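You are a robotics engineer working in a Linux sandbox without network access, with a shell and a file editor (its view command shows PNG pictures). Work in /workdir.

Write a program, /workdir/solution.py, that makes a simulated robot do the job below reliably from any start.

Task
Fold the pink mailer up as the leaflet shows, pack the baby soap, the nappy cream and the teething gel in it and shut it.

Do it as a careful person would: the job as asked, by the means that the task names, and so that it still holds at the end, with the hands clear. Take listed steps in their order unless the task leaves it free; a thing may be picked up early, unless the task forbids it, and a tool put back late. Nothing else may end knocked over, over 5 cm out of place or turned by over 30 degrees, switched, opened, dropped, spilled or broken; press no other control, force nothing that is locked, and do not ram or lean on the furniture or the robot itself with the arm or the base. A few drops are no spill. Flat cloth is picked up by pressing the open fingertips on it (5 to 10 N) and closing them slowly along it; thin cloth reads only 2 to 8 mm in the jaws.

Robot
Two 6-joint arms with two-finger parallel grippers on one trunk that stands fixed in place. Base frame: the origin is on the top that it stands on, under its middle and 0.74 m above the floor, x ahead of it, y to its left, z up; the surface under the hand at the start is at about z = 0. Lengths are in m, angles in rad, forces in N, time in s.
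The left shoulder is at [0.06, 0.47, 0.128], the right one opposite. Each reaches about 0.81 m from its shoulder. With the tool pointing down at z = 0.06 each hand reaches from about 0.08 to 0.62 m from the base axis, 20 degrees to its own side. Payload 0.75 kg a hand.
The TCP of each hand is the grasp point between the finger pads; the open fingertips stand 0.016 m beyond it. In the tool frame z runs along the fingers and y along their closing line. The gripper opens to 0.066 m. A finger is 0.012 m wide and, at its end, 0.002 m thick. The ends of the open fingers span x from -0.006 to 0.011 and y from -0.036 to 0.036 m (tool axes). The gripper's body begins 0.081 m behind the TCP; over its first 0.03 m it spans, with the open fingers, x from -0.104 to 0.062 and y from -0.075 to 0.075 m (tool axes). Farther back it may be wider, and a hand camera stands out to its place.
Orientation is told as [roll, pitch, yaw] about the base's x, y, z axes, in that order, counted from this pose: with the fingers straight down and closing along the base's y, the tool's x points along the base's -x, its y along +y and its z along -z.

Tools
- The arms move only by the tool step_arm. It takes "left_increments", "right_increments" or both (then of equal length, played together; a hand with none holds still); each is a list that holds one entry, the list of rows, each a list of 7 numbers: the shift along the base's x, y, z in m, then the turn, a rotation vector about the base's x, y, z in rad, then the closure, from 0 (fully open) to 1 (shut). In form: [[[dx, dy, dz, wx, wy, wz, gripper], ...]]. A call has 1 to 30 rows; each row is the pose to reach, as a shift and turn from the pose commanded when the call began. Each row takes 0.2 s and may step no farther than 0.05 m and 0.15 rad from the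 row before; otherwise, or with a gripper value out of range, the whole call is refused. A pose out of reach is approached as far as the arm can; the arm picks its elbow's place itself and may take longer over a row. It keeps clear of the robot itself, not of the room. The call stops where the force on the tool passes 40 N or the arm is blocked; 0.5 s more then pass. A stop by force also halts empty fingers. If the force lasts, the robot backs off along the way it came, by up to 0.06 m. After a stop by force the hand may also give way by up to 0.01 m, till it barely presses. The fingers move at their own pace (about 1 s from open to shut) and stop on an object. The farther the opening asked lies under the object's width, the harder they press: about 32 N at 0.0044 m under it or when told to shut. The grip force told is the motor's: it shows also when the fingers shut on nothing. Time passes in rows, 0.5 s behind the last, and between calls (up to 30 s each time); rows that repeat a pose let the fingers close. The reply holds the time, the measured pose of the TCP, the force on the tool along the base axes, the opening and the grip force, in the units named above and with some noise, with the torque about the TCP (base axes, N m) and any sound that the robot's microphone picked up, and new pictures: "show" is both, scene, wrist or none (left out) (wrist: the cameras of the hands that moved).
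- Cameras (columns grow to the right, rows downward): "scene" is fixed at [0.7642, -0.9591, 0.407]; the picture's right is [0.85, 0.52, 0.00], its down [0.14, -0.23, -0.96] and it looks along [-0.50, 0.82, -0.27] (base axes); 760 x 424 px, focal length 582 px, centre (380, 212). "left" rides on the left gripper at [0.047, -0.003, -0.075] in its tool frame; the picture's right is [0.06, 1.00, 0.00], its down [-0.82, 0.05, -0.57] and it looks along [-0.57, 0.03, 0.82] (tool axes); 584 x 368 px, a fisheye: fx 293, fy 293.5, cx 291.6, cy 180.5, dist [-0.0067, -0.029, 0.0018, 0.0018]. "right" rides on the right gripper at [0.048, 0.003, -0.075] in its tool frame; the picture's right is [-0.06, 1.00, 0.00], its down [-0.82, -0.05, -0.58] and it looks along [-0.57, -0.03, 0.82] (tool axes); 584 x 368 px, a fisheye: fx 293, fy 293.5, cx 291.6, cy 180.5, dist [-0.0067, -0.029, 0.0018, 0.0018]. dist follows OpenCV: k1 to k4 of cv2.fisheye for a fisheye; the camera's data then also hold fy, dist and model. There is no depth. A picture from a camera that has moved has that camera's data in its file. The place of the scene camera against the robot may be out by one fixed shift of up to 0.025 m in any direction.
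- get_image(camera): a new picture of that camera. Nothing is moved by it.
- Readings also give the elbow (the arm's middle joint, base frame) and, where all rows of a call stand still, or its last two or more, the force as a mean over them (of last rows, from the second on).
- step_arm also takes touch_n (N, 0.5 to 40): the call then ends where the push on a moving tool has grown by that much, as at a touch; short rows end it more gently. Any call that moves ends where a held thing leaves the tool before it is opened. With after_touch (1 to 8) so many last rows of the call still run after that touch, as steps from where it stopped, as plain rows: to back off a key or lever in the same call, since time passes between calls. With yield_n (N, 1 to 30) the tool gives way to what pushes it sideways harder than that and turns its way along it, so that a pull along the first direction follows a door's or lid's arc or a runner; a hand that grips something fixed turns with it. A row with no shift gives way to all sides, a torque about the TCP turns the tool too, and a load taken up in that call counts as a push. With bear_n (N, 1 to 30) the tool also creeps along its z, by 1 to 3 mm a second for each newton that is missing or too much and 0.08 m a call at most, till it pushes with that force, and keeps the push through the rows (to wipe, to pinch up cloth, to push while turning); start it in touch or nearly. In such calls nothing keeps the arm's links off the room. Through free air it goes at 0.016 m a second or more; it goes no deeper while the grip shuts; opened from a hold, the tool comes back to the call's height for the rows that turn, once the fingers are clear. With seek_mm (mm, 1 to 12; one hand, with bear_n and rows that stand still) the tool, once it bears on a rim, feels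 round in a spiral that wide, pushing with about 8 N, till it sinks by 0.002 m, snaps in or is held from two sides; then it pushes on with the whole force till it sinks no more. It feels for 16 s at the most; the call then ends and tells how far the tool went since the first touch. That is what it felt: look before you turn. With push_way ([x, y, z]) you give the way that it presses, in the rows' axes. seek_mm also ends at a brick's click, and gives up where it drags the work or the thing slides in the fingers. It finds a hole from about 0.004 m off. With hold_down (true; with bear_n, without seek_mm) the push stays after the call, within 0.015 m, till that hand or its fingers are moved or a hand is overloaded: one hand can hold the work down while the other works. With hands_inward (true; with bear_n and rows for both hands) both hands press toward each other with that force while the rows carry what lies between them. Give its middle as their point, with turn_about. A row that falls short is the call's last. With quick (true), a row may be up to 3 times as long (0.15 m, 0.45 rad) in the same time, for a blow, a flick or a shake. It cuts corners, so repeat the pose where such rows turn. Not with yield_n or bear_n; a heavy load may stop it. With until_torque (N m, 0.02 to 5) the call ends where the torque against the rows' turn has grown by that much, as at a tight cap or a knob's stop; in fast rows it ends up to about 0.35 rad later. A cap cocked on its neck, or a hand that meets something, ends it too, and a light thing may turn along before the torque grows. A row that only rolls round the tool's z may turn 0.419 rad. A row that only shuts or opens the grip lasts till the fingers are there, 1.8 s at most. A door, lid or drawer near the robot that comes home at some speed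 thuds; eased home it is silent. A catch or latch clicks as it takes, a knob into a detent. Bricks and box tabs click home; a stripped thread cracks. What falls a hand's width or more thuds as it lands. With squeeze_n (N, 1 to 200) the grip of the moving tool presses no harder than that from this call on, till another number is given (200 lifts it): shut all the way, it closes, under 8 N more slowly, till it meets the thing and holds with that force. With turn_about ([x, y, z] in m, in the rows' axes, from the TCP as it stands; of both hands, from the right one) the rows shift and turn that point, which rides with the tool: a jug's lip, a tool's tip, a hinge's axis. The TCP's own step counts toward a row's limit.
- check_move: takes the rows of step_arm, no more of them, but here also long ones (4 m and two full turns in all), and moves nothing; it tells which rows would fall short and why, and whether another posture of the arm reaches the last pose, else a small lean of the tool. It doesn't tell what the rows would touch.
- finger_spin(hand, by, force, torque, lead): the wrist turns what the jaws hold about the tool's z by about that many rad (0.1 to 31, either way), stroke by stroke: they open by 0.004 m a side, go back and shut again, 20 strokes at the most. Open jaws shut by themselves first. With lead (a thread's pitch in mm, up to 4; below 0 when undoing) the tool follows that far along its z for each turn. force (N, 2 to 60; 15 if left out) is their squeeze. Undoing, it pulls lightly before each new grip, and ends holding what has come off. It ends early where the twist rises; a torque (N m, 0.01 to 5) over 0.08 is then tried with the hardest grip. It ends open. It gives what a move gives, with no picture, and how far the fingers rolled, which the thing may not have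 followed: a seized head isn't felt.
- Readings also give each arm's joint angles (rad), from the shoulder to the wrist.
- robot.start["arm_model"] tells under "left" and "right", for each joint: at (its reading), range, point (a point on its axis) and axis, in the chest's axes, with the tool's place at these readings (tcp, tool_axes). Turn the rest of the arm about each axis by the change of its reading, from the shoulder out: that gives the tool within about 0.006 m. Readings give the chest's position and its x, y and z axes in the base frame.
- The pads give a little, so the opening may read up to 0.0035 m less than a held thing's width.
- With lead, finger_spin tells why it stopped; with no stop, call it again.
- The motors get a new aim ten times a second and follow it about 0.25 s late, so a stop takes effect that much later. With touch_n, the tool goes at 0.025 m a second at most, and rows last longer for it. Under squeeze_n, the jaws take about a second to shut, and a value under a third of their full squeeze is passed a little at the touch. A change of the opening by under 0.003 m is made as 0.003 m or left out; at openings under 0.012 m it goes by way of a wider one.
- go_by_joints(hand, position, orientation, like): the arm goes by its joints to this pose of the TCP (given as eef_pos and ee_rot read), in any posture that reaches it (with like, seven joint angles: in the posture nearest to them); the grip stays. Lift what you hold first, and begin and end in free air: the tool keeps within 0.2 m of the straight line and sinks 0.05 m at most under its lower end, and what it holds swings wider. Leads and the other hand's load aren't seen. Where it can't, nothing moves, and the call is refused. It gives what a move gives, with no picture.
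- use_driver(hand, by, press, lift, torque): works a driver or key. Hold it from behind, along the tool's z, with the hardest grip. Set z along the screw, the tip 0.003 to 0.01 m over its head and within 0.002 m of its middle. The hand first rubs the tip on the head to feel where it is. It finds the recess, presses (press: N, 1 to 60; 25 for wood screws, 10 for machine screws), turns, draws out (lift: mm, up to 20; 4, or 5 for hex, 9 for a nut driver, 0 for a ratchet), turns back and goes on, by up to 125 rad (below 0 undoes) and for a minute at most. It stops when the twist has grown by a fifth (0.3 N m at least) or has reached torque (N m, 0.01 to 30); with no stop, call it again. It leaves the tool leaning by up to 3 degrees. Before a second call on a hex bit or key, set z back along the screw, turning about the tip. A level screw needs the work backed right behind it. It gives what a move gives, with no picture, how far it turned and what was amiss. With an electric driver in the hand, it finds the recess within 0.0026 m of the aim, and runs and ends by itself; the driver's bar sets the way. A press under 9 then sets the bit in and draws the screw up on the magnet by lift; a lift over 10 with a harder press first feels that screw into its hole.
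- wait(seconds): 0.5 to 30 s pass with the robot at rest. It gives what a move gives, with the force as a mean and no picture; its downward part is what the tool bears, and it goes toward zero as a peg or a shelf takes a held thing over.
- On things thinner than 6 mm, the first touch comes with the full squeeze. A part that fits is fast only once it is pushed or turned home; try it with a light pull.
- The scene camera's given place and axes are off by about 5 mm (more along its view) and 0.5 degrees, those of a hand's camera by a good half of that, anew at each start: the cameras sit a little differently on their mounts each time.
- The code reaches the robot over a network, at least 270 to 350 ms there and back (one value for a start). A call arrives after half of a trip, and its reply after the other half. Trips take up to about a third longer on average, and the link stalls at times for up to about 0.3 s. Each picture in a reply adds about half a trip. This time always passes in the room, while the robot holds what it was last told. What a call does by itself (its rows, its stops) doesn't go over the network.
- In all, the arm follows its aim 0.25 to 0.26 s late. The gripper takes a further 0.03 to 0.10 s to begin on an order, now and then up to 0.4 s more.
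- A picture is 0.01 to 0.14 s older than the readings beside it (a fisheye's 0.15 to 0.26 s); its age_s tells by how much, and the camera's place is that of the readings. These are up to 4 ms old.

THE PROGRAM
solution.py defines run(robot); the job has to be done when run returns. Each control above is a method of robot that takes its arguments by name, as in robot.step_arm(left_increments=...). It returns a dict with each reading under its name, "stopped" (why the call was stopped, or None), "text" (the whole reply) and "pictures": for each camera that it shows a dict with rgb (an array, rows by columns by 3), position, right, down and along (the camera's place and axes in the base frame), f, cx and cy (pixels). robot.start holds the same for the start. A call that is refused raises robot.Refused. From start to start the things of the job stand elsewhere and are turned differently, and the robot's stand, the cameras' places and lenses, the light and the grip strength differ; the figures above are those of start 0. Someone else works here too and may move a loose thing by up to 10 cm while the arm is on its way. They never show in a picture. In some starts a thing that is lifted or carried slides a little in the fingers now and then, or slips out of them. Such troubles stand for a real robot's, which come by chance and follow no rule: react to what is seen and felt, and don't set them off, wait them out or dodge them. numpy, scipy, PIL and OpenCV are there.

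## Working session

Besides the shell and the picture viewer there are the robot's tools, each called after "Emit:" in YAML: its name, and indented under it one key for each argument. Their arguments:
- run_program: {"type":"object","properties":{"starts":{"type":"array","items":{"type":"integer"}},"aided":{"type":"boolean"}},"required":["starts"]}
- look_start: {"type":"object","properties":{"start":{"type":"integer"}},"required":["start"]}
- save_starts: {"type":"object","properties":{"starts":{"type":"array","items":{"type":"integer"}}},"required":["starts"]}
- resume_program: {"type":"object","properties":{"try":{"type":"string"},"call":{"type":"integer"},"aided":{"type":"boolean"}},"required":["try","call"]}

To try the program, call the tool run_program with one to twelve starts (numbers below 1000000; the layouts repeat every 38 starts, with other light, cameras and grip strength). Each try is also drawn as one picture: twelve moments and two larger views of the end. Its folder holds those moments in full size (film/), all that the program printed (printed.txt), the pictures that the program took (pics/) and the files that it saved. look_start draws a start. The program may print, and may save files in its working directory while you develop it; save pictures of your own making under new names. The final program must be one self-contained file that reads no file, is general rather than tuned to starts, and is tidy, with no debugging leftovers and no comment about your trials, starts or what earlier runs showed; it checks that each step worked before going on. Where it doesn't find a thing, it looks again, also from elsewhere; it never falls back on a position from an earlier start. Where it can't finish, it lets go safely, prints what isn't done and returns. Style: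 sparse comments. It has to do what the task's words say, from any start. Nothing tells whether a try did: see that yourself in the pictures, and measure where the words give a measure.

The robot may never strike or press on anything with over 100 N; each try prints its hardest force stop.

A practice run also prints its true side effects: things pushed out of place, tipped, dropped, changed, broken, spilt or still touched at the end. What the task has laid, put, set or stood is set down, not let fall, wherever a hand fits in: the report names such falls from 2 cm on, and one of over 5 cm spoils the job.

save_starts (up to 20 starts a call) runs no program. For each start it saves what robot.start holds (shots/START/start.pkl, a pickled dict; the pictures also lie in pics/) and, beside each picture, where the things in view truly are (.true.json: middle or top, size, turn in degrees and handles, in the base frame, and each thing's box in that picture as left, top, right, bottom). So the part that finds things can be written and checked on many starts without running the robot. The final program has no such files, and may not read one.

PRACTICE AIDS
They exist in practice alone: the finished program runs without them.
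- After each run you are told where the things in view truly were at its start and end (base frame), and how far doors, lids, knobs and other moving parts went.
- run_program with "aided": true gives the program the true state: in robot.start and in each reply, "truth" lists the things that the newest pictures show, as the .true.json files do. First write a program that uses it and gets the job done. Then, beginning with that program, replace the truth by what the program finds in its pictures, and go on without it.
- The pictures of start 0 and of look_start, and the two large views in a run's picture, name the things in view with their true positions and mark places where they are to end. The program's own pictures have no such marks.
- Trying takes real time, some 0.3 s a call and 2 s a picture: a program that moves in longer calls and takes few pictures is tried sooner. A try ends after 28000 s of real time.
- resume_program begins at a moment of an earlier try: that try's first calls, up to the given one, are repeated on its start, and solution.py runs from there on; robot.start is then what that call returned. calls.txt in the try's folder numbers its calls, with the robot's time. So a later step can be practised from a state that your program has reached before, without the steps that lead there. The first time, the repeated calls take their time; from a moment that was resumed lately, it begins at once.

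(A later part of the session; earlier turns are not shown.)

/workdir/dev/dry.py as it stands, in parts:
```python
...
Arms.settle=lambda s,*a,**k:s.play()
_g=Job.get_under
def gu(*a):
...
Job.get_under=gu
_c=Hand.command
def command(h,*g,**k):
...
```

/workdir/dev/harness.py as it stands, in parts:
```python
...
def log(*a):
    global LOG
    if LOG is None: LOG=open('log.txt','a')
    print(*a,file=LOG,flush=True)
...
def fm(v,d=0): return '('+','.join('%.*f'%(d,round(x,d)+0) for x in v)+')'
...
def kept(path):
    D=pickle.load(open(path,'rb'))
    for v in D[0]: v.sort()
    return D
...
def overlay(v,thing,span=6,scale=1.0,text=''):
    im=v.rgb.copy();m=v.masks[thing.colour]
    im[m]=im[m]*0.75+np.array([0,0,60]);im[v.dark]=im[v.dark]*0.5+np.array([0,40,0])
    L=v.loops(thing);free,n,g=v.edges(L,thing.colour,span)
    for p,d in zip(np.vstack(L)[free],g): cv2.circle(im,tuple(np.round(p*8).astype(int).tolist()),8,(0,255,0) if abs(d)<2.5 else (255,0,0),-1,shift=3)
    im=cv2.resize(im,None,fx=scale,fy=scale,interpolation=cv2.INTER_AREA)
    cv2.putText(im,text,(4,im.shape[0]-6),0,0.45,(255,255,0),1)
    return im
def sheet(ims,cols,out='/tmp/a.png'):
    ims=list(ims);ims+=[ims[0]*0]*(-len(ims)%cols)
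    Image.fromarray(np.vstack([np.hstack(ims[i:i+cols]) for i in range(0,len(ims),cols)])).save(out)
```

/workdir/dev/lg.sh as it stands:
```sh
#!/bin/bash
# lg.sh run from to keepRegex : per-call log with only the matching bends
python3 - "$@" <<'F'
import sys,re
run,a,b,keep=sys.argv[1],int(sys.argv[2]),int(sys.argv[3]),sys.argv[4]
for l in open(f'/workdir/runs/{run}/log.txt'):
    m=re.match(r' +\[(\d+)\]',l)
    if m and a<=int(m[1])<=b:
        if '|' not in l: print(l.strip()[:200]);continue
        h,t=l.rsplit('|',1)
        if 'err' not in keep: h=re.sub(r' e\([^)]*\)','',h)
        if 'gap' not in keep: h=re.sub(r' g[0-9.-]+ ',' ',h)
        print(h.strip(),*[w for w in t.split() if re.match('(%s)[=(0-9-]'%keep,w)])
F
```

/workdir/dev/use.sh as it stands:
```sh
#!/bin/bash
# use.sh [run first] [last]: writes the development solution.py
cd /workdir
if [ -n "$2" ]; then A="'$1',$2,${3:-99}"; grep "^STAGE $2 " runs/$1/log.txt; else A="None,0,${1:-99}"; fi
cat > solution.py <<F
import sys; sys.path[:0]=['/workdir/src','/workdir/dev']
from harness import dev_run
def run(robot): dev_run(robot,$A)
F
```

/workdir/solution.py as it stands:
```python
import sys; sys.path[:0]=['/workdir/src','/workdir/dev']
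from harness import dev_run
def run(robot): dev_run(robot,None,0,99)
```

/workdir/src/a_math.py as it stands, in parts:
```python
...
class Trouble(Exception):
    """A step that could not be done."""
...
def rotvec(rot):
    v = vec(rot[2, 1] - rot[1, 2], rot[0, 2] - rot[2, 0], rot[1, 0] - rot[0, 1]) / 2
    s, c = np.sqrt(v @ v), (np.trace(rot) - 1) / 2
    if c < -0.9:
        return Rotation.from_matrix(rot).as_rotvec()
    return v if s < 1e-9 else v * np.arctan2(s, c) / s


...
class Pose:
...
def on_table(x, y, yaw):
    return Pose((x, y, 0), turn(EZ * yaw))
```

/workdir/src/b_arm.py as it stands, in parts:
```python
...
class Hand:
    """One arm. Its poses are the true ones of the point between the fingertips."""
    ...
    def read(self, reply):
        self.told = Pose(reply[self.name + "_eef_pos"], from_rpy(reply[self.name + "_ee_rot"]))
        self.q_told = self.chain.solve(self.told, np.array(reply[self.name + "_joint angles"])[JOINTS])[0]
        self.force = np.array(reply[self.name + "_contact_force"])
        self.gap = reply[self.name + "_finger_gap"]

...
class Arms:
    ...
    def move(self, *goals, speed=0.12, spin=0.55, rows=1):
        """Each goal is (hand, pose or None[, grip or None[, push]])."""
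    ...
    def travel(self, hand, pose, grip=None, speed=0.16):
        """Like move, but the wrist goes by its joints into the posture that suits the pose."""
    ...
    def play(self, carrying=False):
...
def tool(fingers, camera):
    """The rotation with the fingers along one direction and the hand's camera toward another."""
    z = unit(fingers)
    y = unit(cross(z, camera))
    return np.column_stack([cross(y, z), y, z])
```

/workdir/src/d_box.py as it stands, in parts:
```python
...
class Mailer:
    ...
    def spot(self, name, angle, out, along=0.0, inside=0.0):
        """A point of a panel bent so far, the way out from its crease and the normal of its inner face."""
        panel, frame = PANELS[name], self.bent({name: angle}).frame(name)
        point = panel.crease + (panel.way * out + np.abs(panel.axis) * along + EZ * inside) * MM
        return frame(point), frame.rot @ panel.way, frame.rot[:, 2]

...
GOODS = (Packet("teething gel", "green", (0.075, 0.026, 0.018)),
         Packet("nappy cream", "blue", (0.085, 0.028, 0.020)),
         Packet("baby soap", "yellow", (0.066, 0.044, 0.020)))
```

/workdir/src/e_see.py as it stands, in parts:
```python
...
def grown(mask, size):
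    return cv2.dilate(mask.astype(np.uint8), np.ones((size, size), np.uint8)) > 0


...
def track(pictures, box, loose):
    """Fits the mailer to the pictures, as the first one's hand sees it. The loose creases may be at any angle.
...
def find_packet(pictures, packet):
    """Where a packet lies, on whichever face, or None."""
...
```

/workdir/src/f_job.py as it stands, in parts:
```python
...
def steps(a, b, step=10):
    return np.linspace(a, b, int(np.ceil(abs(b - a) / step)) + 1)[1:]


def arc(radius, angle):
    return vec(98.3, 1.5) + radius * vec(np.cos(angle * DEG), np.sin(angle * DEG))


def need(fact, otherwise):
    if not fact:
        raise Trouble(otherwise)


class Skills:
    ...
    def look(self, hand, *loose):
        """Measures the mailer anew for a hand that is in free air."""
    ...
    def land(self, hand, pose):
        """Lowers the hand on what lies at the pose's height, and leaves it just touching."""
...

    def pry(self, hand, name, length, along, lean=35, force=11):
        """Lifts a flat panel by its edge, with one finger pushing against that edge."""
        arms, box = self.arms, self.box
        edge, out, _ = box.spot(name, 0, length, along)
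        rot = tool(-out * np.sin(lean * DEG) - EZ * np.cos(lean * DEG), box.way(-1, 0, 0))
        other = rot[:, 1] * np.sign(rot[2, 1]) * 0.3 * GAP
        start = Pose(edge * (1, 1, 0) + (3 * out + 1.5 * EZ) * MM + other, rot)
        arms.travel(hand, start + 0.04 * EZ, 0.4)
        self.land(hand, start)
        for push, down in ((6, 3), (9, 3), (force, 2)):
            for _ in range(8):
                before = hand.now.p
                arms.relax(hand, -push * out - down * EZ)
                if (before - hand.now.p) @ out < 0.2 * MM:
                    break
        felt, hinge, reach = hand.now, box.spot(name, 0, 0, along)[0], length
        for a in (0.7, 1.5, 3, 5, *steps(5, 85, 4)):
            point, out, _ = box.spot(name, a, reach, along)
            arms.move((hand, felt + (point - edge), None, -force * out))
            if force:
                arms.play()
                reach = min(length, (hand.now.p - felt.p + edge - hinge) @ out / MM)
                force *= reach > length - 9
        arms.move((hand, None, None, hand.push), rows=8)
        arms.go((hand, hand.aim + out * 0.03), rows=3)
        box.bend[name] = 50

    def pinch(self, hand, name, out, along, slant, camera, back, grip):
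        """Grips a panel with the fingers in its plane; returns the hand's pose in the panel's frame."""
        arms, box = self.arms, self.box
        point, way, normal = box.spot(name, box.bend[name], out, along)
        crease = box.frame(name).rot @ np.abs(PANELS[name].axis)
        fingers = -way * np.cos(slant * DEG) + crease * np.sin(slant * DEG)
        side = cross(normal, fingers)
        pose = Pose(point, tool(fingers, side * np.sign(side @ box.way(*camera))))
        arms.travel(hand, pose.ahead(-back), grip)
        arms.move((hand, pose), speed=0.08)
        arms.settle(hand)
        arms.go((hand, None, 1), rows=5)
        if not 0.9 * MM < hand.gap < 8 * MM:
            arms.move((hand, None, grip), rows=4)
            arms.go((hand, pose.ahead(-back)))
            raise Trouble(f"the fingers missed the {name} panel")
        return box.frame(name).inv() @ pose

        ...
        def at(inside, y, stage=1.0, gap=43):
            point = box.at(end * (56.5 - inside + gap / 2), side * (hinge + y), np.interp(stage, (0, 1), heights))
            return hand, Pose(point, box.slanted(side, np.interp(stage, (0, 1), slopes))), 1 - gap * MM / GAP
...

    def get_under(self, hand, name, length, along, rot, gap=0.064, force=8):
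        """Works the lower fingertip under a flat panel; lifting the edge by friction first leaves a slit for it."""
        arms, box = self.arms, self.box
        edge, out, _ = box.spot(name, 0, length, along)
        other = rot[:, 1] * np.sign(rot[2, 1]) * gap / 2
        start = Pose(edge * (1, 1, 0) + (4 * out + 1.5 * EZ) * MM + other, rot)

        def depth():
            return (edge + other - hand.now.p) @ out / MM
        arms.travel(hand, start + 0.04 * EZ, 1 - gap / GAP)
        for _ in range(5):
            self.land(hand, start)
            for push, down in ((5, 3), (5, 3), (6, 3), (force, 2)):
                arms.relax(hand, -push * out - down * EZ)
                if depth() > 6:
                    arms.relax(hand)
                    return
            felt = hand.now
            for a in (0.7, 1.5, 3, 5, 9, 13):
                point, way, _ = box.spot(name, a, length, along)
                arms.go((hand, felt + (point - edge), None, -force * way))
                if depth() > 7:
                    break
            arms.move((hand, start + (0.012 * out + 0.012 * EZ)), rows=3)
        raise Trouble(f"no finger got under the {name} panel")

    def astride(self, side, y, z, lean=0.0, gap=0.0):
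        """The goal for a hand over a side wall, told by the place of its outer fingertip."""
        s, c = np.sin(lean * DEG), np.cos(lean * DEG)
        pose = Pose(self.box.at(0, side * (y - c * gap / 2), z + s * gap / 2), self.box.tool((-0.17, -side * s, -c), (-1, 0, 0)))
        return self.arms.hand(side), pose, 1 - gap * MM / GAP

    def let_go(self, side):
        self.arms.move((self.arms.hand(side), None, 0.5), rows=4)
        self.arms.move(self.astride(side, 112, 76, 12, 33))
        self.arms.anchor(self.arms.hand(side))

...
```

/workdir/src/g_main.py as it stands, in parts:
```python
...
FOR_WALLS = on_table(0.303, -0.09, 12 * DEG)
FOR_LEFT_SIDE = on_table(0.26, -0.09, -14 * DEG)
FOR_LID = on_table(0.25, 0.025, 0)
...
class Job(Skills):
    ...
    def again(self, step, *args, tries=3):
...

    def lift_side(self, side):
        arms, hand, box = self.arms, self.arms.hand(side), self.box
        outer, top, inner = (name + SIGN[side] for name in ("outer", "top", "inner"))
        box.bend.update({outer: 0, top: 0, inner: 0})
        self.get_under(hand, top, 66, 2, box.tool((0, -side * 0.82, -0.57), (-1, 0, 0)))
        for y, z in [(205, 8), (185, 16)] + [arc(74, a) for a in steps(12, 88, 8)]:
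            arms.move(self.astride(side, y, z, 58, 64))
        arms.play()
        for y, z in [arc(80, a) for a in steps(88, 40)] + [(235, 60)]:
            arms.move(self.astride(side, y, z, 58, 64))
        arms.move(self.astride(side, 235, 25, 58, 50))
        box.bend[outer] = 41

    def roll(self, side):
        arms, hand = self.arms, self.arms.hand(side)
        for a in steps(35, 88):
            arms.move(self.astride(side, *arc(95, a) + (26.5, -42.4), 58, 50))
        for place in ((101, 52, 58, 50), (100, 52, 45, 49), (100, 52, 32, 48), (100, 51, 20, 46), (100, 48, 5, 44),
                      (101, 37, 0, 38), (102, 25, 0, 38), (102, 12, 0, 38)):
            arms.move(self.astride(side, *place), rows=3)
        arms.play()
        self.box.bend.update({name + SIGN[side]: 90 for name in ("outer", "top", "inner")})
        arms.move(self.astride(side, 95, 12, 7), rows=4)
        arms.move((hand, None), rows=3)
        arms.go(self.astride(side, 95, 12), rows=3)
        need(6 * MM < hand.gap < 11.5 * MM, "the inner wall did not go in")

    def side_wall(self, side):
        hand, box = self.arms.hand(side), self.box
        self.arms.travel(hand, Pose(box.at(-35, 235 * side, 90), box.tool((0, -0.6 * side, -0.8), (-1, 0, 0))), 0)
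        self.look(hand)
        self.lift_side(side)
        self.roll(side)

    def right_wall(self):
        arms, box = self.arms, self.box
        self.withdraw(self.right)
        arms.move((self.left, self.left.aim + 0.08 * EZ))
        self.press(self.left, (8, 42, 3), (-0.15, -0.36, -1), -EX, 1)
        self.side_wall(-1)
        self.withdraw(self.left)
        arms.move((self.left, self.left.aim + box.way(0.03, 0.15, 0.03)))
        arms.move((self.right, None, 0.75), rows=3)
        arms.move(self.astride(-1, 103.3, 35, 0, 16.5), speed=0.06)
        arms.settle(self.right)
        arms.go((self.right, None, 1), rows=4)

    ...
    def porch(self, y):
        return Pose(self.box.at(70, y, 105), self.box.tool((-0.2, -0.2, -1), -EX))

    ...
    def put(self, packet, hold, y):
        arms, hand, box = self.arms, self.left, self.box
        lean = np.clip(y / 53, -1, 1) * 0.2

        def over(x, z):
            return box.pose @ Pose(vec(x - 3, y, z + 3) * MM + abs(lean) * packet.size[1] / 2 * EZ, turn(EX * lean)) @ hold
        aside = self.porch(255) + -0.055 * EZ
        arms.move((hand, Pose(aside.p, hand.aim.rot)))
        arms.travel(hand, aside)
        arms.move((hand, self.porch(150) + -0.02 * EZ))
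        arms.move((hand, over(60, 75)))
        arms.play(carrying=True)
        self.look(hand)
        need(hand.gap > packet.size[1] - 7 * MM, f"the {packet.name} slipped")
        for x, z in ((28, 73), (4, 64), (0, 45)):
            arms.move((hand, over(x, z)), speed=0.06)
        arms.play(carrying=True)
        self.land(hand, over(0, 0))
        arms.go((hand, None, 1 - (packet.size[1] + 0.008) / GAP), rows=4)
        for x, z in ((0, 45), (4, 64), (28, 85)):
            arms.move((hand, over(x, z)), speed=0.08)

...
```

View /tmp/a.png

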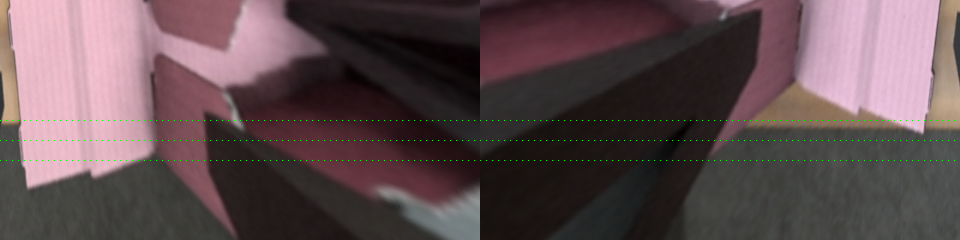

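```bash
cd /workdir && python3 - <<'F'
import re
p='src/f_job.py';s=open(p).read()
a=s.index('    def pry(');b=s.index('    def pinch(')
s=s[:a]+'''    def pry(self, hand, name, length=51.4, along=8, force=11):
        """Lifts a wing with one fingertip: by friction on its edge, or from below once there is a slit."""
        arms, box = self.arms, self.box
        edge, out, _ = box.spot(name, 0, length, along)
        rot = tool(-0.7 * out - EZ, box.way(-1, 0, 0))
        other = rot[:, 1] * np.sign(rot[2, 1]) * 0.3 * GAP
        start = Pose(edge + 3 * MM * out + other, rot)
        arms.travel(hand, start + 0.04 * EZ, 0.4)
        self.land(hand, start)
        felt = hand.now
        if box.bend[name] > 7:
            for a in steps(-4, 100):
                point, out, _ = box.spot(name, a, length - 10, along)
                arms.move((hand, felt + (point + other - start.p)), rows=2)
        else:
            for push in (6, 6, 9, 9, force, force):
                arms.go((hand, felt, None, -push * out - 2.5 * EZ))
                felt += out * ((hand.now.p - felt.p) @ out)
            felt = hand.now
            for a in (0.7, 1.5, 3, 5, *steps(5, 45, 4)):
                point, out, _ = box.spot(name, a, length, along)
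                arms.go((hand, felt + (point - edge), None, -force * out))
                length += (hand.now.p - hand.aim.p) @ out / MM
                if length < 42:
                    break
        arms.go((hand, hand.aim + 0.03 * out), rows=4)

'''+s[b:]
a=s.index('    def get_under(');b=s.index('    def astride(')
s=s[:a]+s[b:]
s=s.replace('def astride(self, side, y, z, lean=0.0, gap=0.0):','def astride(self, side, y, z, lean=0.0, gap=0.0, x=0.0):').replace('self.box.at(0, side * (y - c * gap / 2)','self.box.at(x, side * (y - c * gap / 2)')
open(p,'w').write(s)
p='src/g_main.py';s=open(p).read()
s=s.replace('on_table(0.26, -0.09, -14 * DEG)','on_table(0.3, -0.08, -14 * DEG)')
a=s.index('    def lift_side(');b=s.index('    def roll(')
s=s[:a]+'''    def lift_side(self, side):
        """Gets a finger under the flap's corner, which stands out over the table's edge, and bends the flap up."""
        arms, box, outer = self.arms, self.box, "outer" + SIGN[side]
        arms.travel(*self.astride(side, 240, 30, 58, 64, 45))
        for x, y, z in ((45, 234, -7), (45, 215, -6), (45, 207, 8), (0, 200, 12), (0, 185, 16)):
            box.bend[outer] = max(0, 2 * z)
            arms.move(self.astride(side, y, z, 58, 64, x), speed=0.06, rows=3)
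        for a in steps(12, 88, 8):
            box.bend[outer] = max(a, 32)
            arms.move(self.astride(side, *arc(74, a), 58, 64))
        arms.play()
        for a in steps(88, 40):
            box.bend[outer] = a
            arms.move(self.astride(side, *arc(80, a), 58, 64))
        arms.move(self.astride(side, 235, 60, 58, 64))

'''+s[b:]
s=s.replace('''        for a in steps(35, 88):
            arms.move(self.astride(side, *arc(95''','''        arms.travel(*self.astride(side, 235, 25, 58, 50))
        for a in steps(35, 88):
            self.box.bend["outer" + SIGN[side]] = a
            arms.move(self.astride(side, *arc(95''')
s=s.replace('''        need(6 * MM < hand.gap < 11.5 * MM, "the inner wall did not go in")
''','''        if not 6 * MM < hand.gap < 11.5 * MM:
            self.let_go(side)
            arms.move(self.astride(side, 200, 90, 40, 50))
            raise Trouble("the inner wall did not go in")
''')
a=s.index('    def side_wall(');b=s.index('    def right_wall(')
s=s[:a]+'''    def side_wall(self, side):
        hand, box, outer = self.arms.hand(side), self.box, "outer" + SIGN[side]
        for _ in range(4):
            self.arms.travel(hand, Pose(box.at(-35, 235 * side, 90), box.tool((0, -0.6 * side, -0.8), (-1, 0, 0))), 0)
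            self.look(hand, outer)
            if box.bend[outer] > 25:
                return self.again(self.roll, side)
            self.lift_side(side)
        raise Trouble("the side wall did not come up")

'''+s[b:]
open(p,'w').write(s)
p='dev/dry.py';s=open(p).read()
a=s.index('_g=Job.get_under');b=s.index('_c=Hand.command')
s=s[:a]+s[b:]
open(p,'w').write(s)
F
time python3 dev/dry.py 0 10 | cut -c1-420
```

```text
STAGE 0 find the mailer call 0 clicks 0
CAL (0.0,0.0,0.0) (96,94,97,93,95,96,97,97,98,95,96,94,96,96) (0,-1,0) (0,1,0)
STAGE 1 lay the mailer ready call 38 clicks 0
LOOK[52] lay_ready r 0.89 0.7 (303,-90) 
STAGE 2 raise the front wall call 52 clicks 0
LOOK[59] raise_front r 0.88 0.9 (304,-90
LOOK[85] raise_front r 0.88 0.8 (303,-90
STAGE 3 lift a wing of the lid call 85 clicks 0
LOOK[88] lift_wing r 0.88 0.8 (303,-91) 
    pry:104 r wrist=169; pry:112 r wrist=169; pry:117 r wrist=169
LOOK[113] lift_wing r 0.88 0.8 (303,-91)
    pry:104 r wrist=169; pry:112 r wrist=169; pry:117 r wrist=169
LOOK[138] lift_wing r 0.88 0.8 (303,-91)
    pry:104 r wrist=168; pry:112 r wrist=168; pry:117 r wrist=169
LOOK[163] lift_wing r 0.88 0.8 (303,-92)
    pry:104 r wrist=168; pry:112 r wrist=168; pry:117 r wrist=168
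LOOK[188] lift_wing r 0.88 0.8 (303,-92)
    pry:104 r wrist=168; pry:112 r wrist=168; pry:117 r wrist=168
LOOK[213] lift_wing r 0.89 0.8 (302,-92)
    pry:104 r wrist=168; pry:112 r wrist=168; pry:117 r wrist=168
TROUBLE lift_wing:112 the wing did not come up
FAILED lift a wing of the lid 

real	0m11.872s
user	0m12.556s
sys	0m0.161s
```

```bash
cd /workdir && python3 - <<'F'
p='src/f_job.py';s=open(p).read()
s=s.replace('''        arms.go((hand, hand.aim + 0.03 * out), rows=4)
''','''        arms.go((hand, hand.aim + 0.03 * out), rows=4)
        box.bend[name] = max(0, 0.6 * (a - 15))
''')
open(p,'w').write(s)
F
time python3 dev/dry.py 3 12 '(0.13,0.245,0)' | cut -c1-520 | grep -v ^LOOK
```

```text
STAGE 3 lift a wing of the lid call 85 clicks 0
    pry:104 r wrist=169; pry:112 r wrist=169; pry:117 r wrist=169
    pry:104 r wrist=169; pry:109 r wrist=172
STAGE 4 raise the back wall call 118 clicks 0
    pinch:132 r wrist=164; pinch:133 r wrist=160; pinch:135 r wrist=160
STAGE 5 turn in the right ears call 160 clicks 0
    flap:189 r finger/back ear-=0; flap:191 r finger/back ear-=0
    flap:189 r finger/front ear-=0; flap:191 r finger/front ear-=0
STAGE 6 turn in the left ears call 172 clicks 0
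    flap:189 l finger/back ear+=0; flap:191 l finger/back ear+=0
    flap:189 l finger/front ear+=0; flap:191 l finger/front ear+=0
STAGE 7 lock the right wall call 191 clicks 0
    roll:187 r finger/inner-=0; roll:190 r finger/inner-=0; roll:190 r rail/inner-=0; roll:190 hands=11; roll:190 r fish/inner-=4; roll:190 r motor/inner-=0; roll:193 hands=19; roll:193 r finger/top-=0; roll:195 r finger/top-=0; right_wall:219 r finger/top-=0; right_wall:222 r finger/top-=0
STAGE 8 lock the left wall call 212 clicks 0
    shift:220 r finger/top-=0; shift:222 r finger/top-=0
    roll:187 l finger/inner+=0; roll:190 l finger/inner+=0; roll:190 l rail/inner+=0; roll:190 l fish/inner+=4; roll:190 l motor/inner+=0; roll:193 l finger/top+=0; roll:195 l finger/top+=0
STAGE 9 fold the wings call 232 clicks 0
    flap:188 l finger/wing+=0; flap:189 l finger/wing+=0; flap:191 l finger/wing+=0; shift:220 r finger/top-=0; shift:222 r finger/top-=0
    let_go:203 r finger/top-=0
    flap:188 r finger/wing-=0; flap:189 r finger/wing-=0; flap:191 r finger/wing-=0
STAGE 10 fold the tuck flap call 262 clicks 0
STAGE 11 pack the goods call 276 clicks 0
FIND[281] contents:270 blue (-121,221) 199/27 [ 91 107] h20 
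FIND[281] contents:270 yellow (-43,221) 796/15 [216 225] h20 
FIND[283] seek:282 green None 
FIND[283] seek:282 green None 
FIND[285] seek:282 green (-203,220) 748/15 [214 221] h18 
FIND[288] pick:303 green (-203,220) 1670/17 [216 219] h18 
    put:327 l bulk/lid=1; put:327 l bulk/tuck=4; put:327 l bulk/wing+=0
FIND[302] contents:270 green (-3,-52) 1076/23 [187 196] h18 
FIND[302] contents:270 blue (-123,222) 174/27 [87 98] h20 
FIND[302] contents:270 yellow (-44,222) 792/17 [216 224] h20 
FIND[304] seek:282 blue (-125,222) 874/19 [236 242] h20 
FIND[307] pick:303 blue (-125,221) 2040/21 [241 245] h20 
    put:327 l bulk/lid=0; put:327 l bulk/tuck=0; put:327 l bulk/wing+=0
FIND[321] contents:270 green (-4,-50) 1073/37 [188 199] h18 
FIND[321] contents:270 blue (-3,53) 1366/28 [219 241] h20 
FIND[321] contents:270 yellow (-46,222) 786/17 [217 224] h20 
FIND[323] seek:282 yellow (-46,224) 1127/25 [239 247] h20 
FIND[326] pick:303 yellow (-47,223) 2544/19 [220 221] h20 
FIND[340] contents:270 green (-4,-49) 1079/18 [194 204] h18 
FIND[340] contents:270 blue (-4,54) 1368/30 [209 227] h20 
FIND[340] contents:270 yellow (-3,1) 1605/41 [252 274] h20 
STAGE 12 shut the lid call 340 clicks 0
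    close_lid:378 r finger/tuck=1
DONE

real	0m29.070s
user	0m28.931s
sys	0m0.240s
```

```bash
cd /workdir && python3 - <<'F'
p='src/g_main.py';s=open(p).read()
s=s.replace('''        aside = self.porch(255) + -0.055 * EZ
''','''        aside = self.porch(290) + -0.05 * EZ
        arms.move((hand, hand.aim + (aside.p - hand.aim.p) * EY))
''')
open(p,'w').write(s)
F
python3 dev/dry.py 11 11 '(0.13,0.245,0)' | cut -c1-520 | grep -v '^LOOK\|^FIND'; python3 dev/dry.py 11 11 '(0.08,0.3,0)' | cut -c1-520 | grep -v '^LOOK\|^FIND'; bash dev/use.sh
```

```text
STAGE 11 pack the goods call 276 clicks 0
STAGE 12 shut the lid call 340 clicks 0

STAGE 11 pack the goods call 276 clicks 0
STAGE 12 shut the lid call 340 clicks 0
```

Emit:
run_program:
  starts: [13]
  aided: true

```text
start 13: the program ran to its end; ended at 977 s after 545 calls; force stops 0; side effects: none; picture: runs/052_start13/film.png
truly, at the start (base frame, m): pink mailer middle [0.226, -0.036, 0.002], turned 87.0 degrees; baby soap middle [0.179, 0.29, 0.014], turned 109.0 degrees; pink mailer inside top [0.222, -0.036, 0.003], turned 87.0 degrees; nappy cream middle [0.101, 0.263, 0.014], turned 109.0 degrees; teething gel middle [0.025, 0.238, 0.013], turned 109.0 degrees; pink mailer front wall middle [0.312, -0.04, 0.002], turned to 0.0 degrees (shut 90.0, open 0.0); pink mailer right front ear middle [0.318, 0.079, 0.002], turned to -0.0 degrees (shut 90.0, open 0.0); pink mailer right outer wall middle [0.233, 0.093, 0.002], turned to -0.0 degrees (shut 90.0, open 0.0); pink mailer right wall top middle [0.235, 0.127, 0.002], turned to 0.0 degrees (shut 90.0, open 0.0); pink mailer back wall middle [0.139, -0.031, 0.002], turned to -0.0 degrees (shut 90.0, open 0.0); pink mailer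 right inner wall middle [0.236, 0.16, 0.002], turned to 0.0 degrees (shut 90.0, open 0.0); pink mailer left front ear middle [0.305, -0.16, 0.002], turned to -0.0 degrees (shut 90.0, open 0.0); pink mailer right back ear middle [0.147, 0.089, 0.002], turned to 0.0 degrees (shut 90.0, open 0.0); pink mailer left outer wall middle [0.219, -0.165, 0.002], turned to -0.0 degrees (shut 90.0, open 0.0); pink mailer left wall top middle [0.217, -0.198, 0.002], turned to 0.0 degrees (shut 90.0, open 0.0); pink mailer left back ear middle [0.134, -0.151, 0.002], turned to 0.0 degrees (shut 90.0, open 0.0)
truly, at the end (base frame, m): pink mailer middle [0.245, -0.043, 0.002], turned 70.0 degrees; baby soap middle [0.179, 0.29, 0.014], turned 109.0 degrees; pink mailer inside top [0.242, -0.042, 0.003], turned 70.0 degrees; nappy cream middle [0.261, 0.013, 0.013], turned 160.0 degrees; teething gel middle [0.225, -0.089, 0.012], turned 163.0 degrees; pink mailer left wall top middle [0.213, -0.133, 0.063], turned to 79.0 degrees (shut 90.0, open 0.0); pink mailer left lid wing middle [0.188, -0.11, 0.117], turned to 101.0 degrees (shut 90.0, open 0.0); pink mailer left outer wall middle [0.212, -0.136, 0.032], turned to 89.7 degrees (shut 90.0, open 0.0); pink mailer left inner wall middle [0.215, -0.129, 0.034], turned to 100.2 degrees (shut 90.0, open 0.0); pink mailer front wall middle [0.299, -0.062, 0.032], turned to 89.6 degrees (shut 90.0, open 0.0); pink mailer tuck flap middle [0.217, -0.033, 0.189], turned to 48.6 degrees (shut 90.0, open 0.0); pink mailer lid middle [0.195, -0.025, 0.117], turned to 0.8 degrees (shut 90.0, open 0.0); pink mailer back wall middle [0.193, -0.024, 0.032], turned to 91.2 degrees (shut 90.0, open 0.0); gift tray middle [0.101, 0.263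, 0.006], turned 109.0 degrees; pink mailer right lid wing middle [0.245, 0.048, 0.117], turned to 92.4 degrees (shut 90.0, open 0.0); pink mailer right wall top middle [0.277, 0.047, 0.063], turned to 85.9 degrees (shut 90.0, open 0.0)
truly, parts that move: pink mailer front wall turns from 90 (shut) to 0 (open) degrees: 0 at the start, 0 to 148.3 on the way, 89.6 at the end; pink mailer right front ear turns from 90 (shut) to 0 (open) degrees: -0 at the start, -10.5 to 172 on the way, 89.5 at the end; pink mailer right outer wall turns from 90 (shut) to 0 (open) degrees: -0 at the start, -2.6 to 90.5 on the way, 89.6 at the end; pink mailer right wall top turns from 90 (shut) to 0 (open) degrees: 0 at the start, -0.3 to 92.8 on the way, 85.9 at the end; pink mailer back wall turns from 90 (shut) to 0 (open) degrees: -0 at the start, -0 to 150.9 on the way, 91.2 at the end; pink mailer right inner wall turns from 90 (shut) to 0 (open) degrees: 0 at the start, 0 to 102.3 on the way, 93.4 at the end; pink mailer left front ear turns from 90 (shut) to 0 (open) degrees: -0 at the start, -27.8 to 172 on the way, 89.5 at the end; pink mailer right back ear turns from 90 (shut) to 0 (open) degrees: 0 at the start, -38.5 to 172 on the way, 89.5 at the end
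```

```bash
cd /workdir && grep -v '^ \[' runs/052_start13/log.txt | cut -c1-150 | sed -n '9,200p' | grep -v 'fold_flap'
```

```text
STAGE 3 lift a wing of the lid call 142 clicks 0
LOOK[145] lift_wing r 0.88 0.8 (299,-95) y10.3 w-=0 err(-2.9,-1.4,-0.3) 
LOOK[179] lift_wing r 0.82 0.9 (300,-94) y10.2 w-=17 err(-2.0,-1.5,0.0) F=89/86
LOOK[196] lift_wing r 0.83 0.9 (299,-94) y10.2 w-=49 err(-2.5,-1.5,0.1) F=90/86
STAGE 4 raise the back wall call 196 clicks 0
LOOK[212] raise_back r 0.87 0.8 (299,-93) y10.3 w-=49 err(-2.5,-1.5,-0.2) 
LOOK[224] raise_back r 0.85 1.0 (304,-91) y11.9 B=65 be+=-0 be-=0 w-=-2 err(-2.8,-1.5,-0.3) 
LOOK[243] crease_back r 0.86 1.0 (304,-91) y12.0 B=88 be+=-16 be-=-15 err(-3.2,-0.8,-0.3) 
STAGE 5 turn in the right ears call 243 clicks 0
STAGE 6 turn in the left ears call 255 clicks 0
STAGE 7 lock the right wall call 287 clicks 0
LOOK[308] side_wall r 0.78 0.8 (302,-91) y11.8 o-=-1 err(-1.8,-0.9,-0.1) 
LOOK[313] side_wall r 0.62 1.6 (284,-80) y15.5 o-=40 err(-11.9,9.8,7.6) lid=5/-0
STAGE 8 lock the left wall call 322 clicks 0
LOOK[327] side_wall l 0.50 0.9 (298,-77) y-12.8 o+=-1 err(3.4,1.7,1.3) t-=90/78 i-=90/102 fe-=94/90 F=90/84 lid=5/-0
LOOK[327] side_wall l 0.49 0.9 (298,-77) y-12.6 o+=1 err(3.2,1.8,1.5) t-=90/78 i-=90/102 fe-=94/90 F=89/84 lid=5/-0
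LOOK[330] side_wall l 0.37 1.1 (295,-77) y-14.1 o+=-1 err(0.0,0.9,0.0) t-=90/78 i-=90/102 fe-=94/90 F=87/84 lid=3/-0 o+=-1/3 t+=1/-8
LOOK[330] side_wall l 0.38 1.1 (295,-77) y-14.2 o+=-1 err(-0.2,0.8,-0.1) t-=90/78 i-=90/102 fe-=94/90 lid=3/-0 o+=-1/3 t+=0/-8
LOOK[333] side_wall l 0.62 1.0 (292,-77) y-15.2 o+=-1 err(-2.7,0.7,-1.1) t-=90/78 i-=90/102 fe-=94/90
LOOK[338] side_wall l 0.75 1.1 (287,-78) y-15.2 o+=64 err(-4.1,-1.4,-2.9) t-=90/78 i-=90/102 fe-=94/90 be-=93/90 o+=64/38
   [356] heard: click, click
STAGE 9 fold the wings call 362 clicks 2
   [367] heard: click, click
LOOK[373] steady l 0.73 2.3 (253,28) y-0.1  err(-0.7,-3.0,-0.5) t-=90/79 i-=90/101 fe-=94/90 be-=93/90 t+=90/86
LOOK[376] steady l 0.66 1.2 (255,25) y0.6  err(1.0,-6.7,0.2) t-=90/79 i-=90/101 fe-=94/90 be-=93/90 lid=2/-1 t+=90/86
STAGE 10 fold the tuck flap call 425 clicks 4
LOOK[428] fold_tuck r 0.70 0.8 (252,31) y0.3 tuck=-2 err(-0.7,-0.4,0.0) t+=90/86 i+=90/93 be+=93/90 w-=92/101 t-=90/79
LOOK[441] fold_tuck r 0.72 0.8 (249,29) y0.1 tuck=49 err(-1.2,0.1,0.0) t+=90/86 i+=90/93 be+=93/90 w-=92/101 t-=90/79
STAGE 11 pack the goods call 441 clicks 4
LOOK[446] contents l 0.78 0.9 (251,30) y-0.1  err(0.6,-0.2,-0.5) tuck=48/44 t+=90/86 i+=90/93 t-=90/79
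FIND[446] contents:270 yellow (-64,242) 579/38 [136 214] h20 err(13,-20) 4
FIND[448] seek:282 green None 
FIND[448] seek:282 green None 
FIND[450] seek:282 green (-230,209) 684/8 [205 221] h18 err(0,-1) -1
FIND[452] pick:303 green (-231,207) 1614/21 [213 221] h18 err(0,-2) -0
LOOK[461] put l 0.66 0.9 (250,29) y1.1  err(-0.7,-1.0,0.8) t-=90/79 fe-=94/90 i-=90/100 be-=93/90 tuck=48/44 t+=90/86
LOOK[478] contents l 0.84 0.9 (250,29) y-0.4  err(0.5,-0.2,-0.3) tuck=48/44 t+=90/86 i+=90/93 t-=90/79
FIND[478] contents:270 green (-2,-51) 877/127 [ 81 123] h18 err(2,0) -0
FIND[478] contents:270 yellow (-64,244) 480/110 [ 90 180] h20 err(12,-18) 6
FIND[480] seek:282 blue (-155,233) 659/37 [151 191] h20 err(-1,-1) -1
FIND[482] pick:303 blue (-155,233) 1953/58 [231 247] h20 err(0,-1) -1
LOOK[491] put l 0.68 0.9 (251,29) y-0.5  err(1.3,-0.3,-0.4) t+=90/86 i+=90/93 be+=93/90 tuck=49/44 t-=90/79
LOOK[508] contents l 0.75 0.9 (251,29) y-0.3  err(0.7,-0.2,-0.2) tuck=50/44 t+=90/86 i+=90/93 t-=90/79
FIND[508] contents:270 green (-2,-51) 882/84 [ 76 101] h18 err(2,0) -0
FIND[508] contents:270 yellow (-66,248) 451/86 [ 87 168] h20 err(11,-14) 6
FIND[510] seek:282 blue None 
FIND[510] seek:282 blue None 
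FIND[512] seek:282 blue None 
FIND[512] seek:282 blue None 
FIND[514] seek:282 blue None 
FIND[514] seek:282 blue None 
FIND[516] seek:282 blue None 
FIND[516] seek:282 blue None 
FIND[518] seek:282 blue None 
FIND[518] seek:282 blue None 
TROUBLE seek:285 the nappy cream was not seen
FIND[520] seek:282 blue None 
FIND[520] seek:282 blue None 
FIND[522] seek:282 blue (-1,36) 113/38 [27 46] h20 err(0,-17) -32
FIND[524] pick:303 blue None 
FIND[526] seek:282 blue None 
FIND[526] seek:282 blue None 
FIND[528] seek:282 blue None 
FIND[528] seek:282 blue None 
FIND[530] seek:282 blue None 
FIND[530] seek:282 blue None 
FIND[532] seek:282 blue None 
FIND[532] seek:282 blue None 
FIND[534] seek:282 blue None 
FIND[534] seek:282 blue None 
TROUBLE seek:285 the nappy cream was not seen
FIND[536] seek:282 blue None 
FIND[536] seek:282 blue None 
FIND[538] seek:282 blue None 
FIND[538] seek:282 blue None 
FIND[540] seek:282 blue None 
FIND[540] seek:282 blue None 
FIND[542] seek:282 blue None 
FIND[542] seek:282 blue None 
FIND[544] seek:282 blue None 
FIND[544] seek:282 blue None 
TROUBLE seek:285 the nappy cream was not seen
FAILED pack the goods 
```

View /workdir/runs/052_start13/film.png

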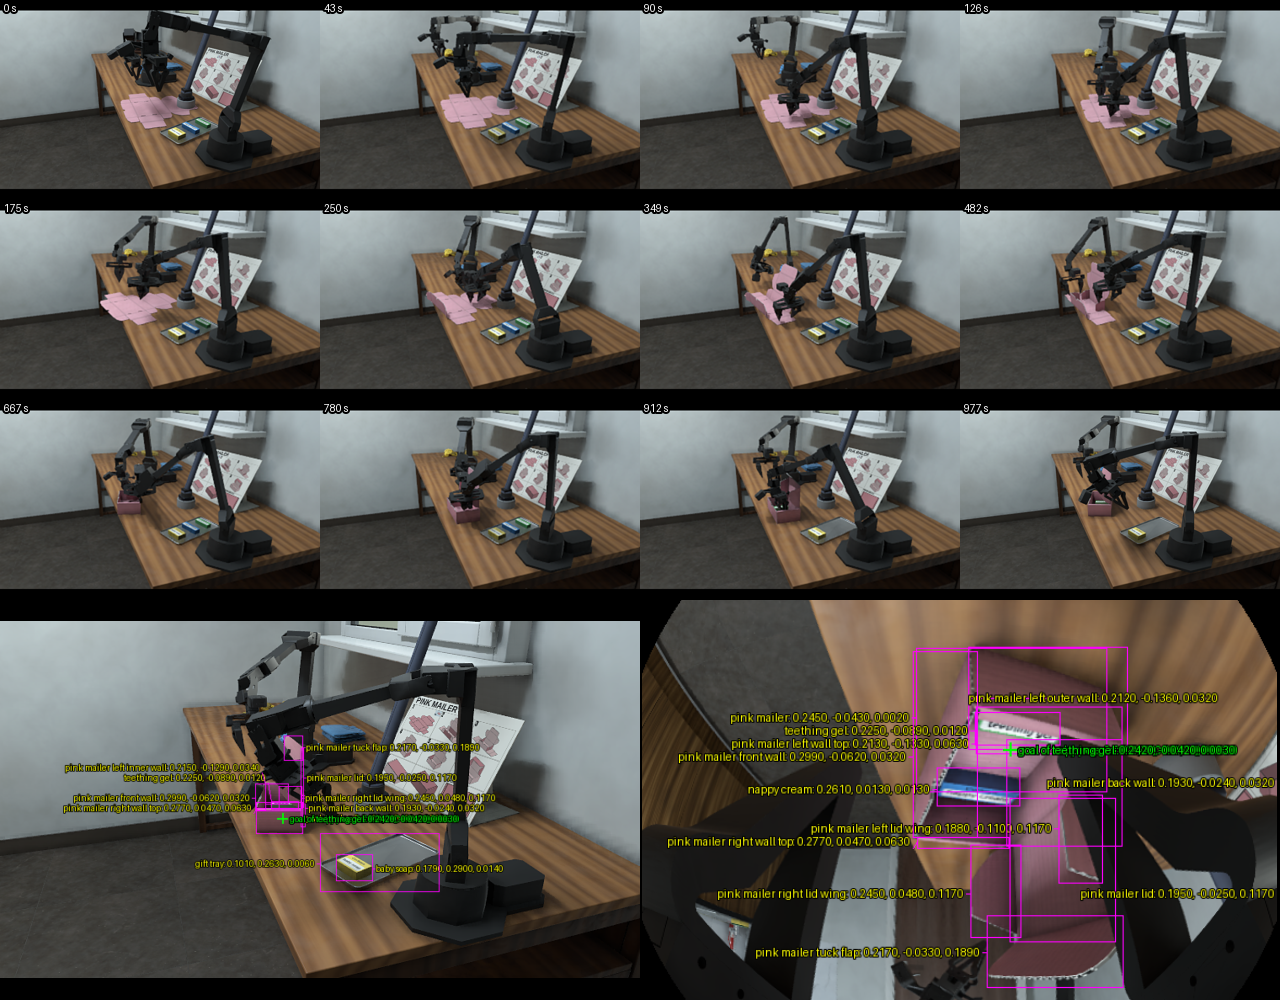

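```bash
cd /workdir && cat > dev/ov.py <<'F'
"""ov.py RUN n n ... : overlays of looks (fit redone)"""
import sys; sys.path[:0]=['/workdir/src','/workdir/dev']
from harness import *
import e_see,glob
run=glob.glob('/workdir/runs/%s*'%sys.argv[1])[0];ims=[]
for n in sys.argv[2:]:
    P,box,loose,T=kept('%s/look_%04d.pkl'%(run,int(n)))
    b,share,doubt=e_see.track(P,box,loose)
    e=fm(np.r_[T.pose.inv()(b.pose.p)[:2]*1000,rotvec(b.pose.rot@T.pose.rot.T)[2]/DEG],1) if T else ''
    print(n,'%.2f %.1f'%(share,doubt*1000),e,{k:round(b.bend[k]) for k in loose})
    ims+=[overlay(v,b,scale=0.62,text=n) for v in P]
sheet(ims,4)
F
python3 dev/ov.py 052 313 327 330 338 373 376; bash dev/lg.sh 052_start13 308 340 'box|y|o-|o\+|F'
```

```text
313 0.62 1.6 (-11.9,9.8,7.6) {'outer-': 40}
327 0.49 0.9 (3.2,1.8,1.5) {'outer+': 1}
330 0.38 1.1 (-0.2,0.8,-0.1) {'outer+': -1}
338 0.75 1.1 (-4.1,-1.4,-2.9) {'outer+': 64}
373 0.73 2.3 (-0.7,-3.0,-0.5) {}
376 0.66 1.2 (1.0,-6.7,0.2) {}
[310] lift_side:176 r@(11,-89,102) F(-1,-2,0) box(301,-90,2) y7.8 F=86 o-=85
[311] look:36 r@(-15,-241,89) F(2,-1,-1) box(301,-90,2) y7.9 F=86 o-=40
[315] roll:191 r@(6,-81,14) F(0,-5,5) box(301,-90,2) y7.8 F=86 o-=91
[316] roll:195 r@(8,-96,11) F(-2,-7,1) box(301,-89,2) y7.8 F=86 o-=90
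[317] withdraw:80 l@(43,59,93) F(0,1,-1) box(284,-83,2) y14.2 F=84 o-=90
[318] right_wall:221 l@(69,208,121) F(1,-2,0) | r@(8,-95,33) F(0,0,-2) box(283,-83,2) y14.4 F=84 o-=90
[319] right_wall:221 r@(7,-95,36) F(-1,0,-2) box(283,-83,2) y14.4 F=84 o-=90
[320] right_wall:221 r@(5,-94,36) F(-1,0,1) box(283,-83,2) y14.4 F=84 o-=90
[321] right_wall:221 r@(6,-95,35) F(1,1,0) box(283,-83,2) y14.4 F=84 o-=90
[322] right_wall:222 r@(5,-96,34) F(-1,0,2) box(282,-82,2) y15.0 F=84 o-=90
[323] shift:221 r@(6,-96,35) F(2,2,2) box(299,-80,2) y-14.0 F=84 o-=90
[324] shift:222 r@(6,-96,34) F(0,0,6) box(299,-80,2) y-14.1 F=84 o+=4 o-=90
[325] look:36 l@(-30,234,90) F(2,-1,1) box(298,-80,2) y-14.1 F=84 o-=90
[328] picture:30 l@(-29,246,146) F(0,-1,-1) box(298,-80,2) y-14.1 F=84 o+=3 o-=90
[331] picture:30 l@(-30,257,200) F(-1,0,-1) box(298,-80,2) y-14.1 F=84 o-=90
[335] lift_side:176 l@(8,90,103) F(-2,2,0) box(295,-79,3) y-12.3 F=84 o+=82 o-=90
[336] look:36 l@(-23,238,90) F(3,0,0) box(296,-79,2) y-12.4 F=84 o+=38 o-=90
[340] roll:191 l@(-8,80,16) F(1,-2,3) box(299,-81,2) y-14.2 F=86 o+=89 o-=90
```

View /tmp/a.png

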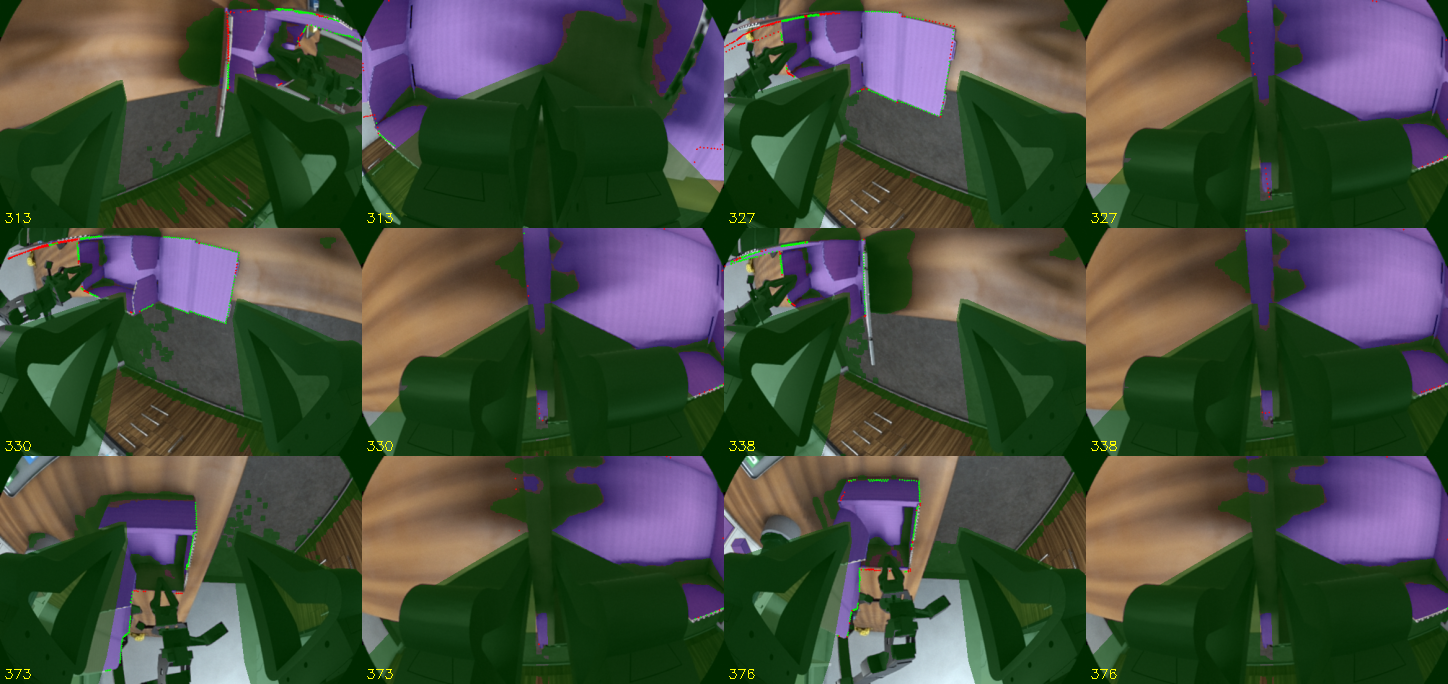

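```bash
cd /workdir && cat > /tmp/t.py <<'F'
import sys; sys.path[:0]=['/workdir/src','/workdir/dev']
from harness import *
R='/workdir/runs/052_start13/'
v=kept(R+'look_0373.pkl')[0][0];w=kept(R+'look_0376.pkl')[0][0]
def prof(v,pts):
    rgb=(cv2.GaussianBlur(v.rgb.astype(np.float32),(0,0),1)+4)*v.hand.balance
    print(' '.join('%d:%d/%.2f/%.2f'%(y,rgb[y,x,0],np.log(rgb[y,x,0]/rgb[y,x,1]),np.log(rgb[y,x,2]/rgb[y,x,1])) for x,y in pts))
prof(v,[(240,y) for y in range(48,84,3)]);prof(w,[(250,y) for y in range(26,52,2)]);prof(v,[(255,y) for y in range(195,228,3)])
b=kept(R+'findblue_0508.pkl');u=b[0][0]
def m(u):
    im=u.rgb.copy()
    for c,k in (('green',(0,255,0)),('blue',(0,200,255)),('yellow',(255,255,0))): im[grown(u.masks[c],3)&~u.masks[c]]=k
    return im
print(find_packet.__name__, e_see.find_packet([u],GOODS[1]) if 0 else '')
sheet([v.rgb,m(u),m(kept(R+'look_0491.pkl')[0][0]),m(kept(R+'look_0478.pkl')[0][0])],2)
F
python3 /tmp/t.py
```

```text
48:109/0.28/-0.36 51:102/0.28/-0.36 54:94/0.27/-0.34 57:82/0.27/-0.34 60:69/0.31/-0.24 63:56/0.44/-0.06 66:66/0.44/-0.02 69:70/0.44/-0.02 72:75/0.46/-0.01 75:77/0.45/-0.00 78:81/0.44/-0.01 81:81/0.45/-0.00
26:102/0.26/-0.33 28:93/0.26/-0.32 30:87/0.26/-0.30 32:72/0.31/-0.23 34:58/0.44/-0.08 36:64/0.46/-0.00 38:71/0.45/-0.01 40:77/0.44/-0.02 42:82/0.44/-0.01 44:85/0.43/-0.01 46:87/0.43/-0.01 48:88/0.43/-0.01 50:91/0.43/-0.01
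195:46/0.64/0.16 198:26/0.54/0.16 201:27/0.42/0.12 204:29/0.34/0.11 207:27/0.35/0.12 210:28/0.29/0.08 213:28/0.28/0.12 216:27/0.31/0.11 219:27/0.29/0.04 222:27/0.27/0.02 225:28/0.28/-0.02
find_packet 
```

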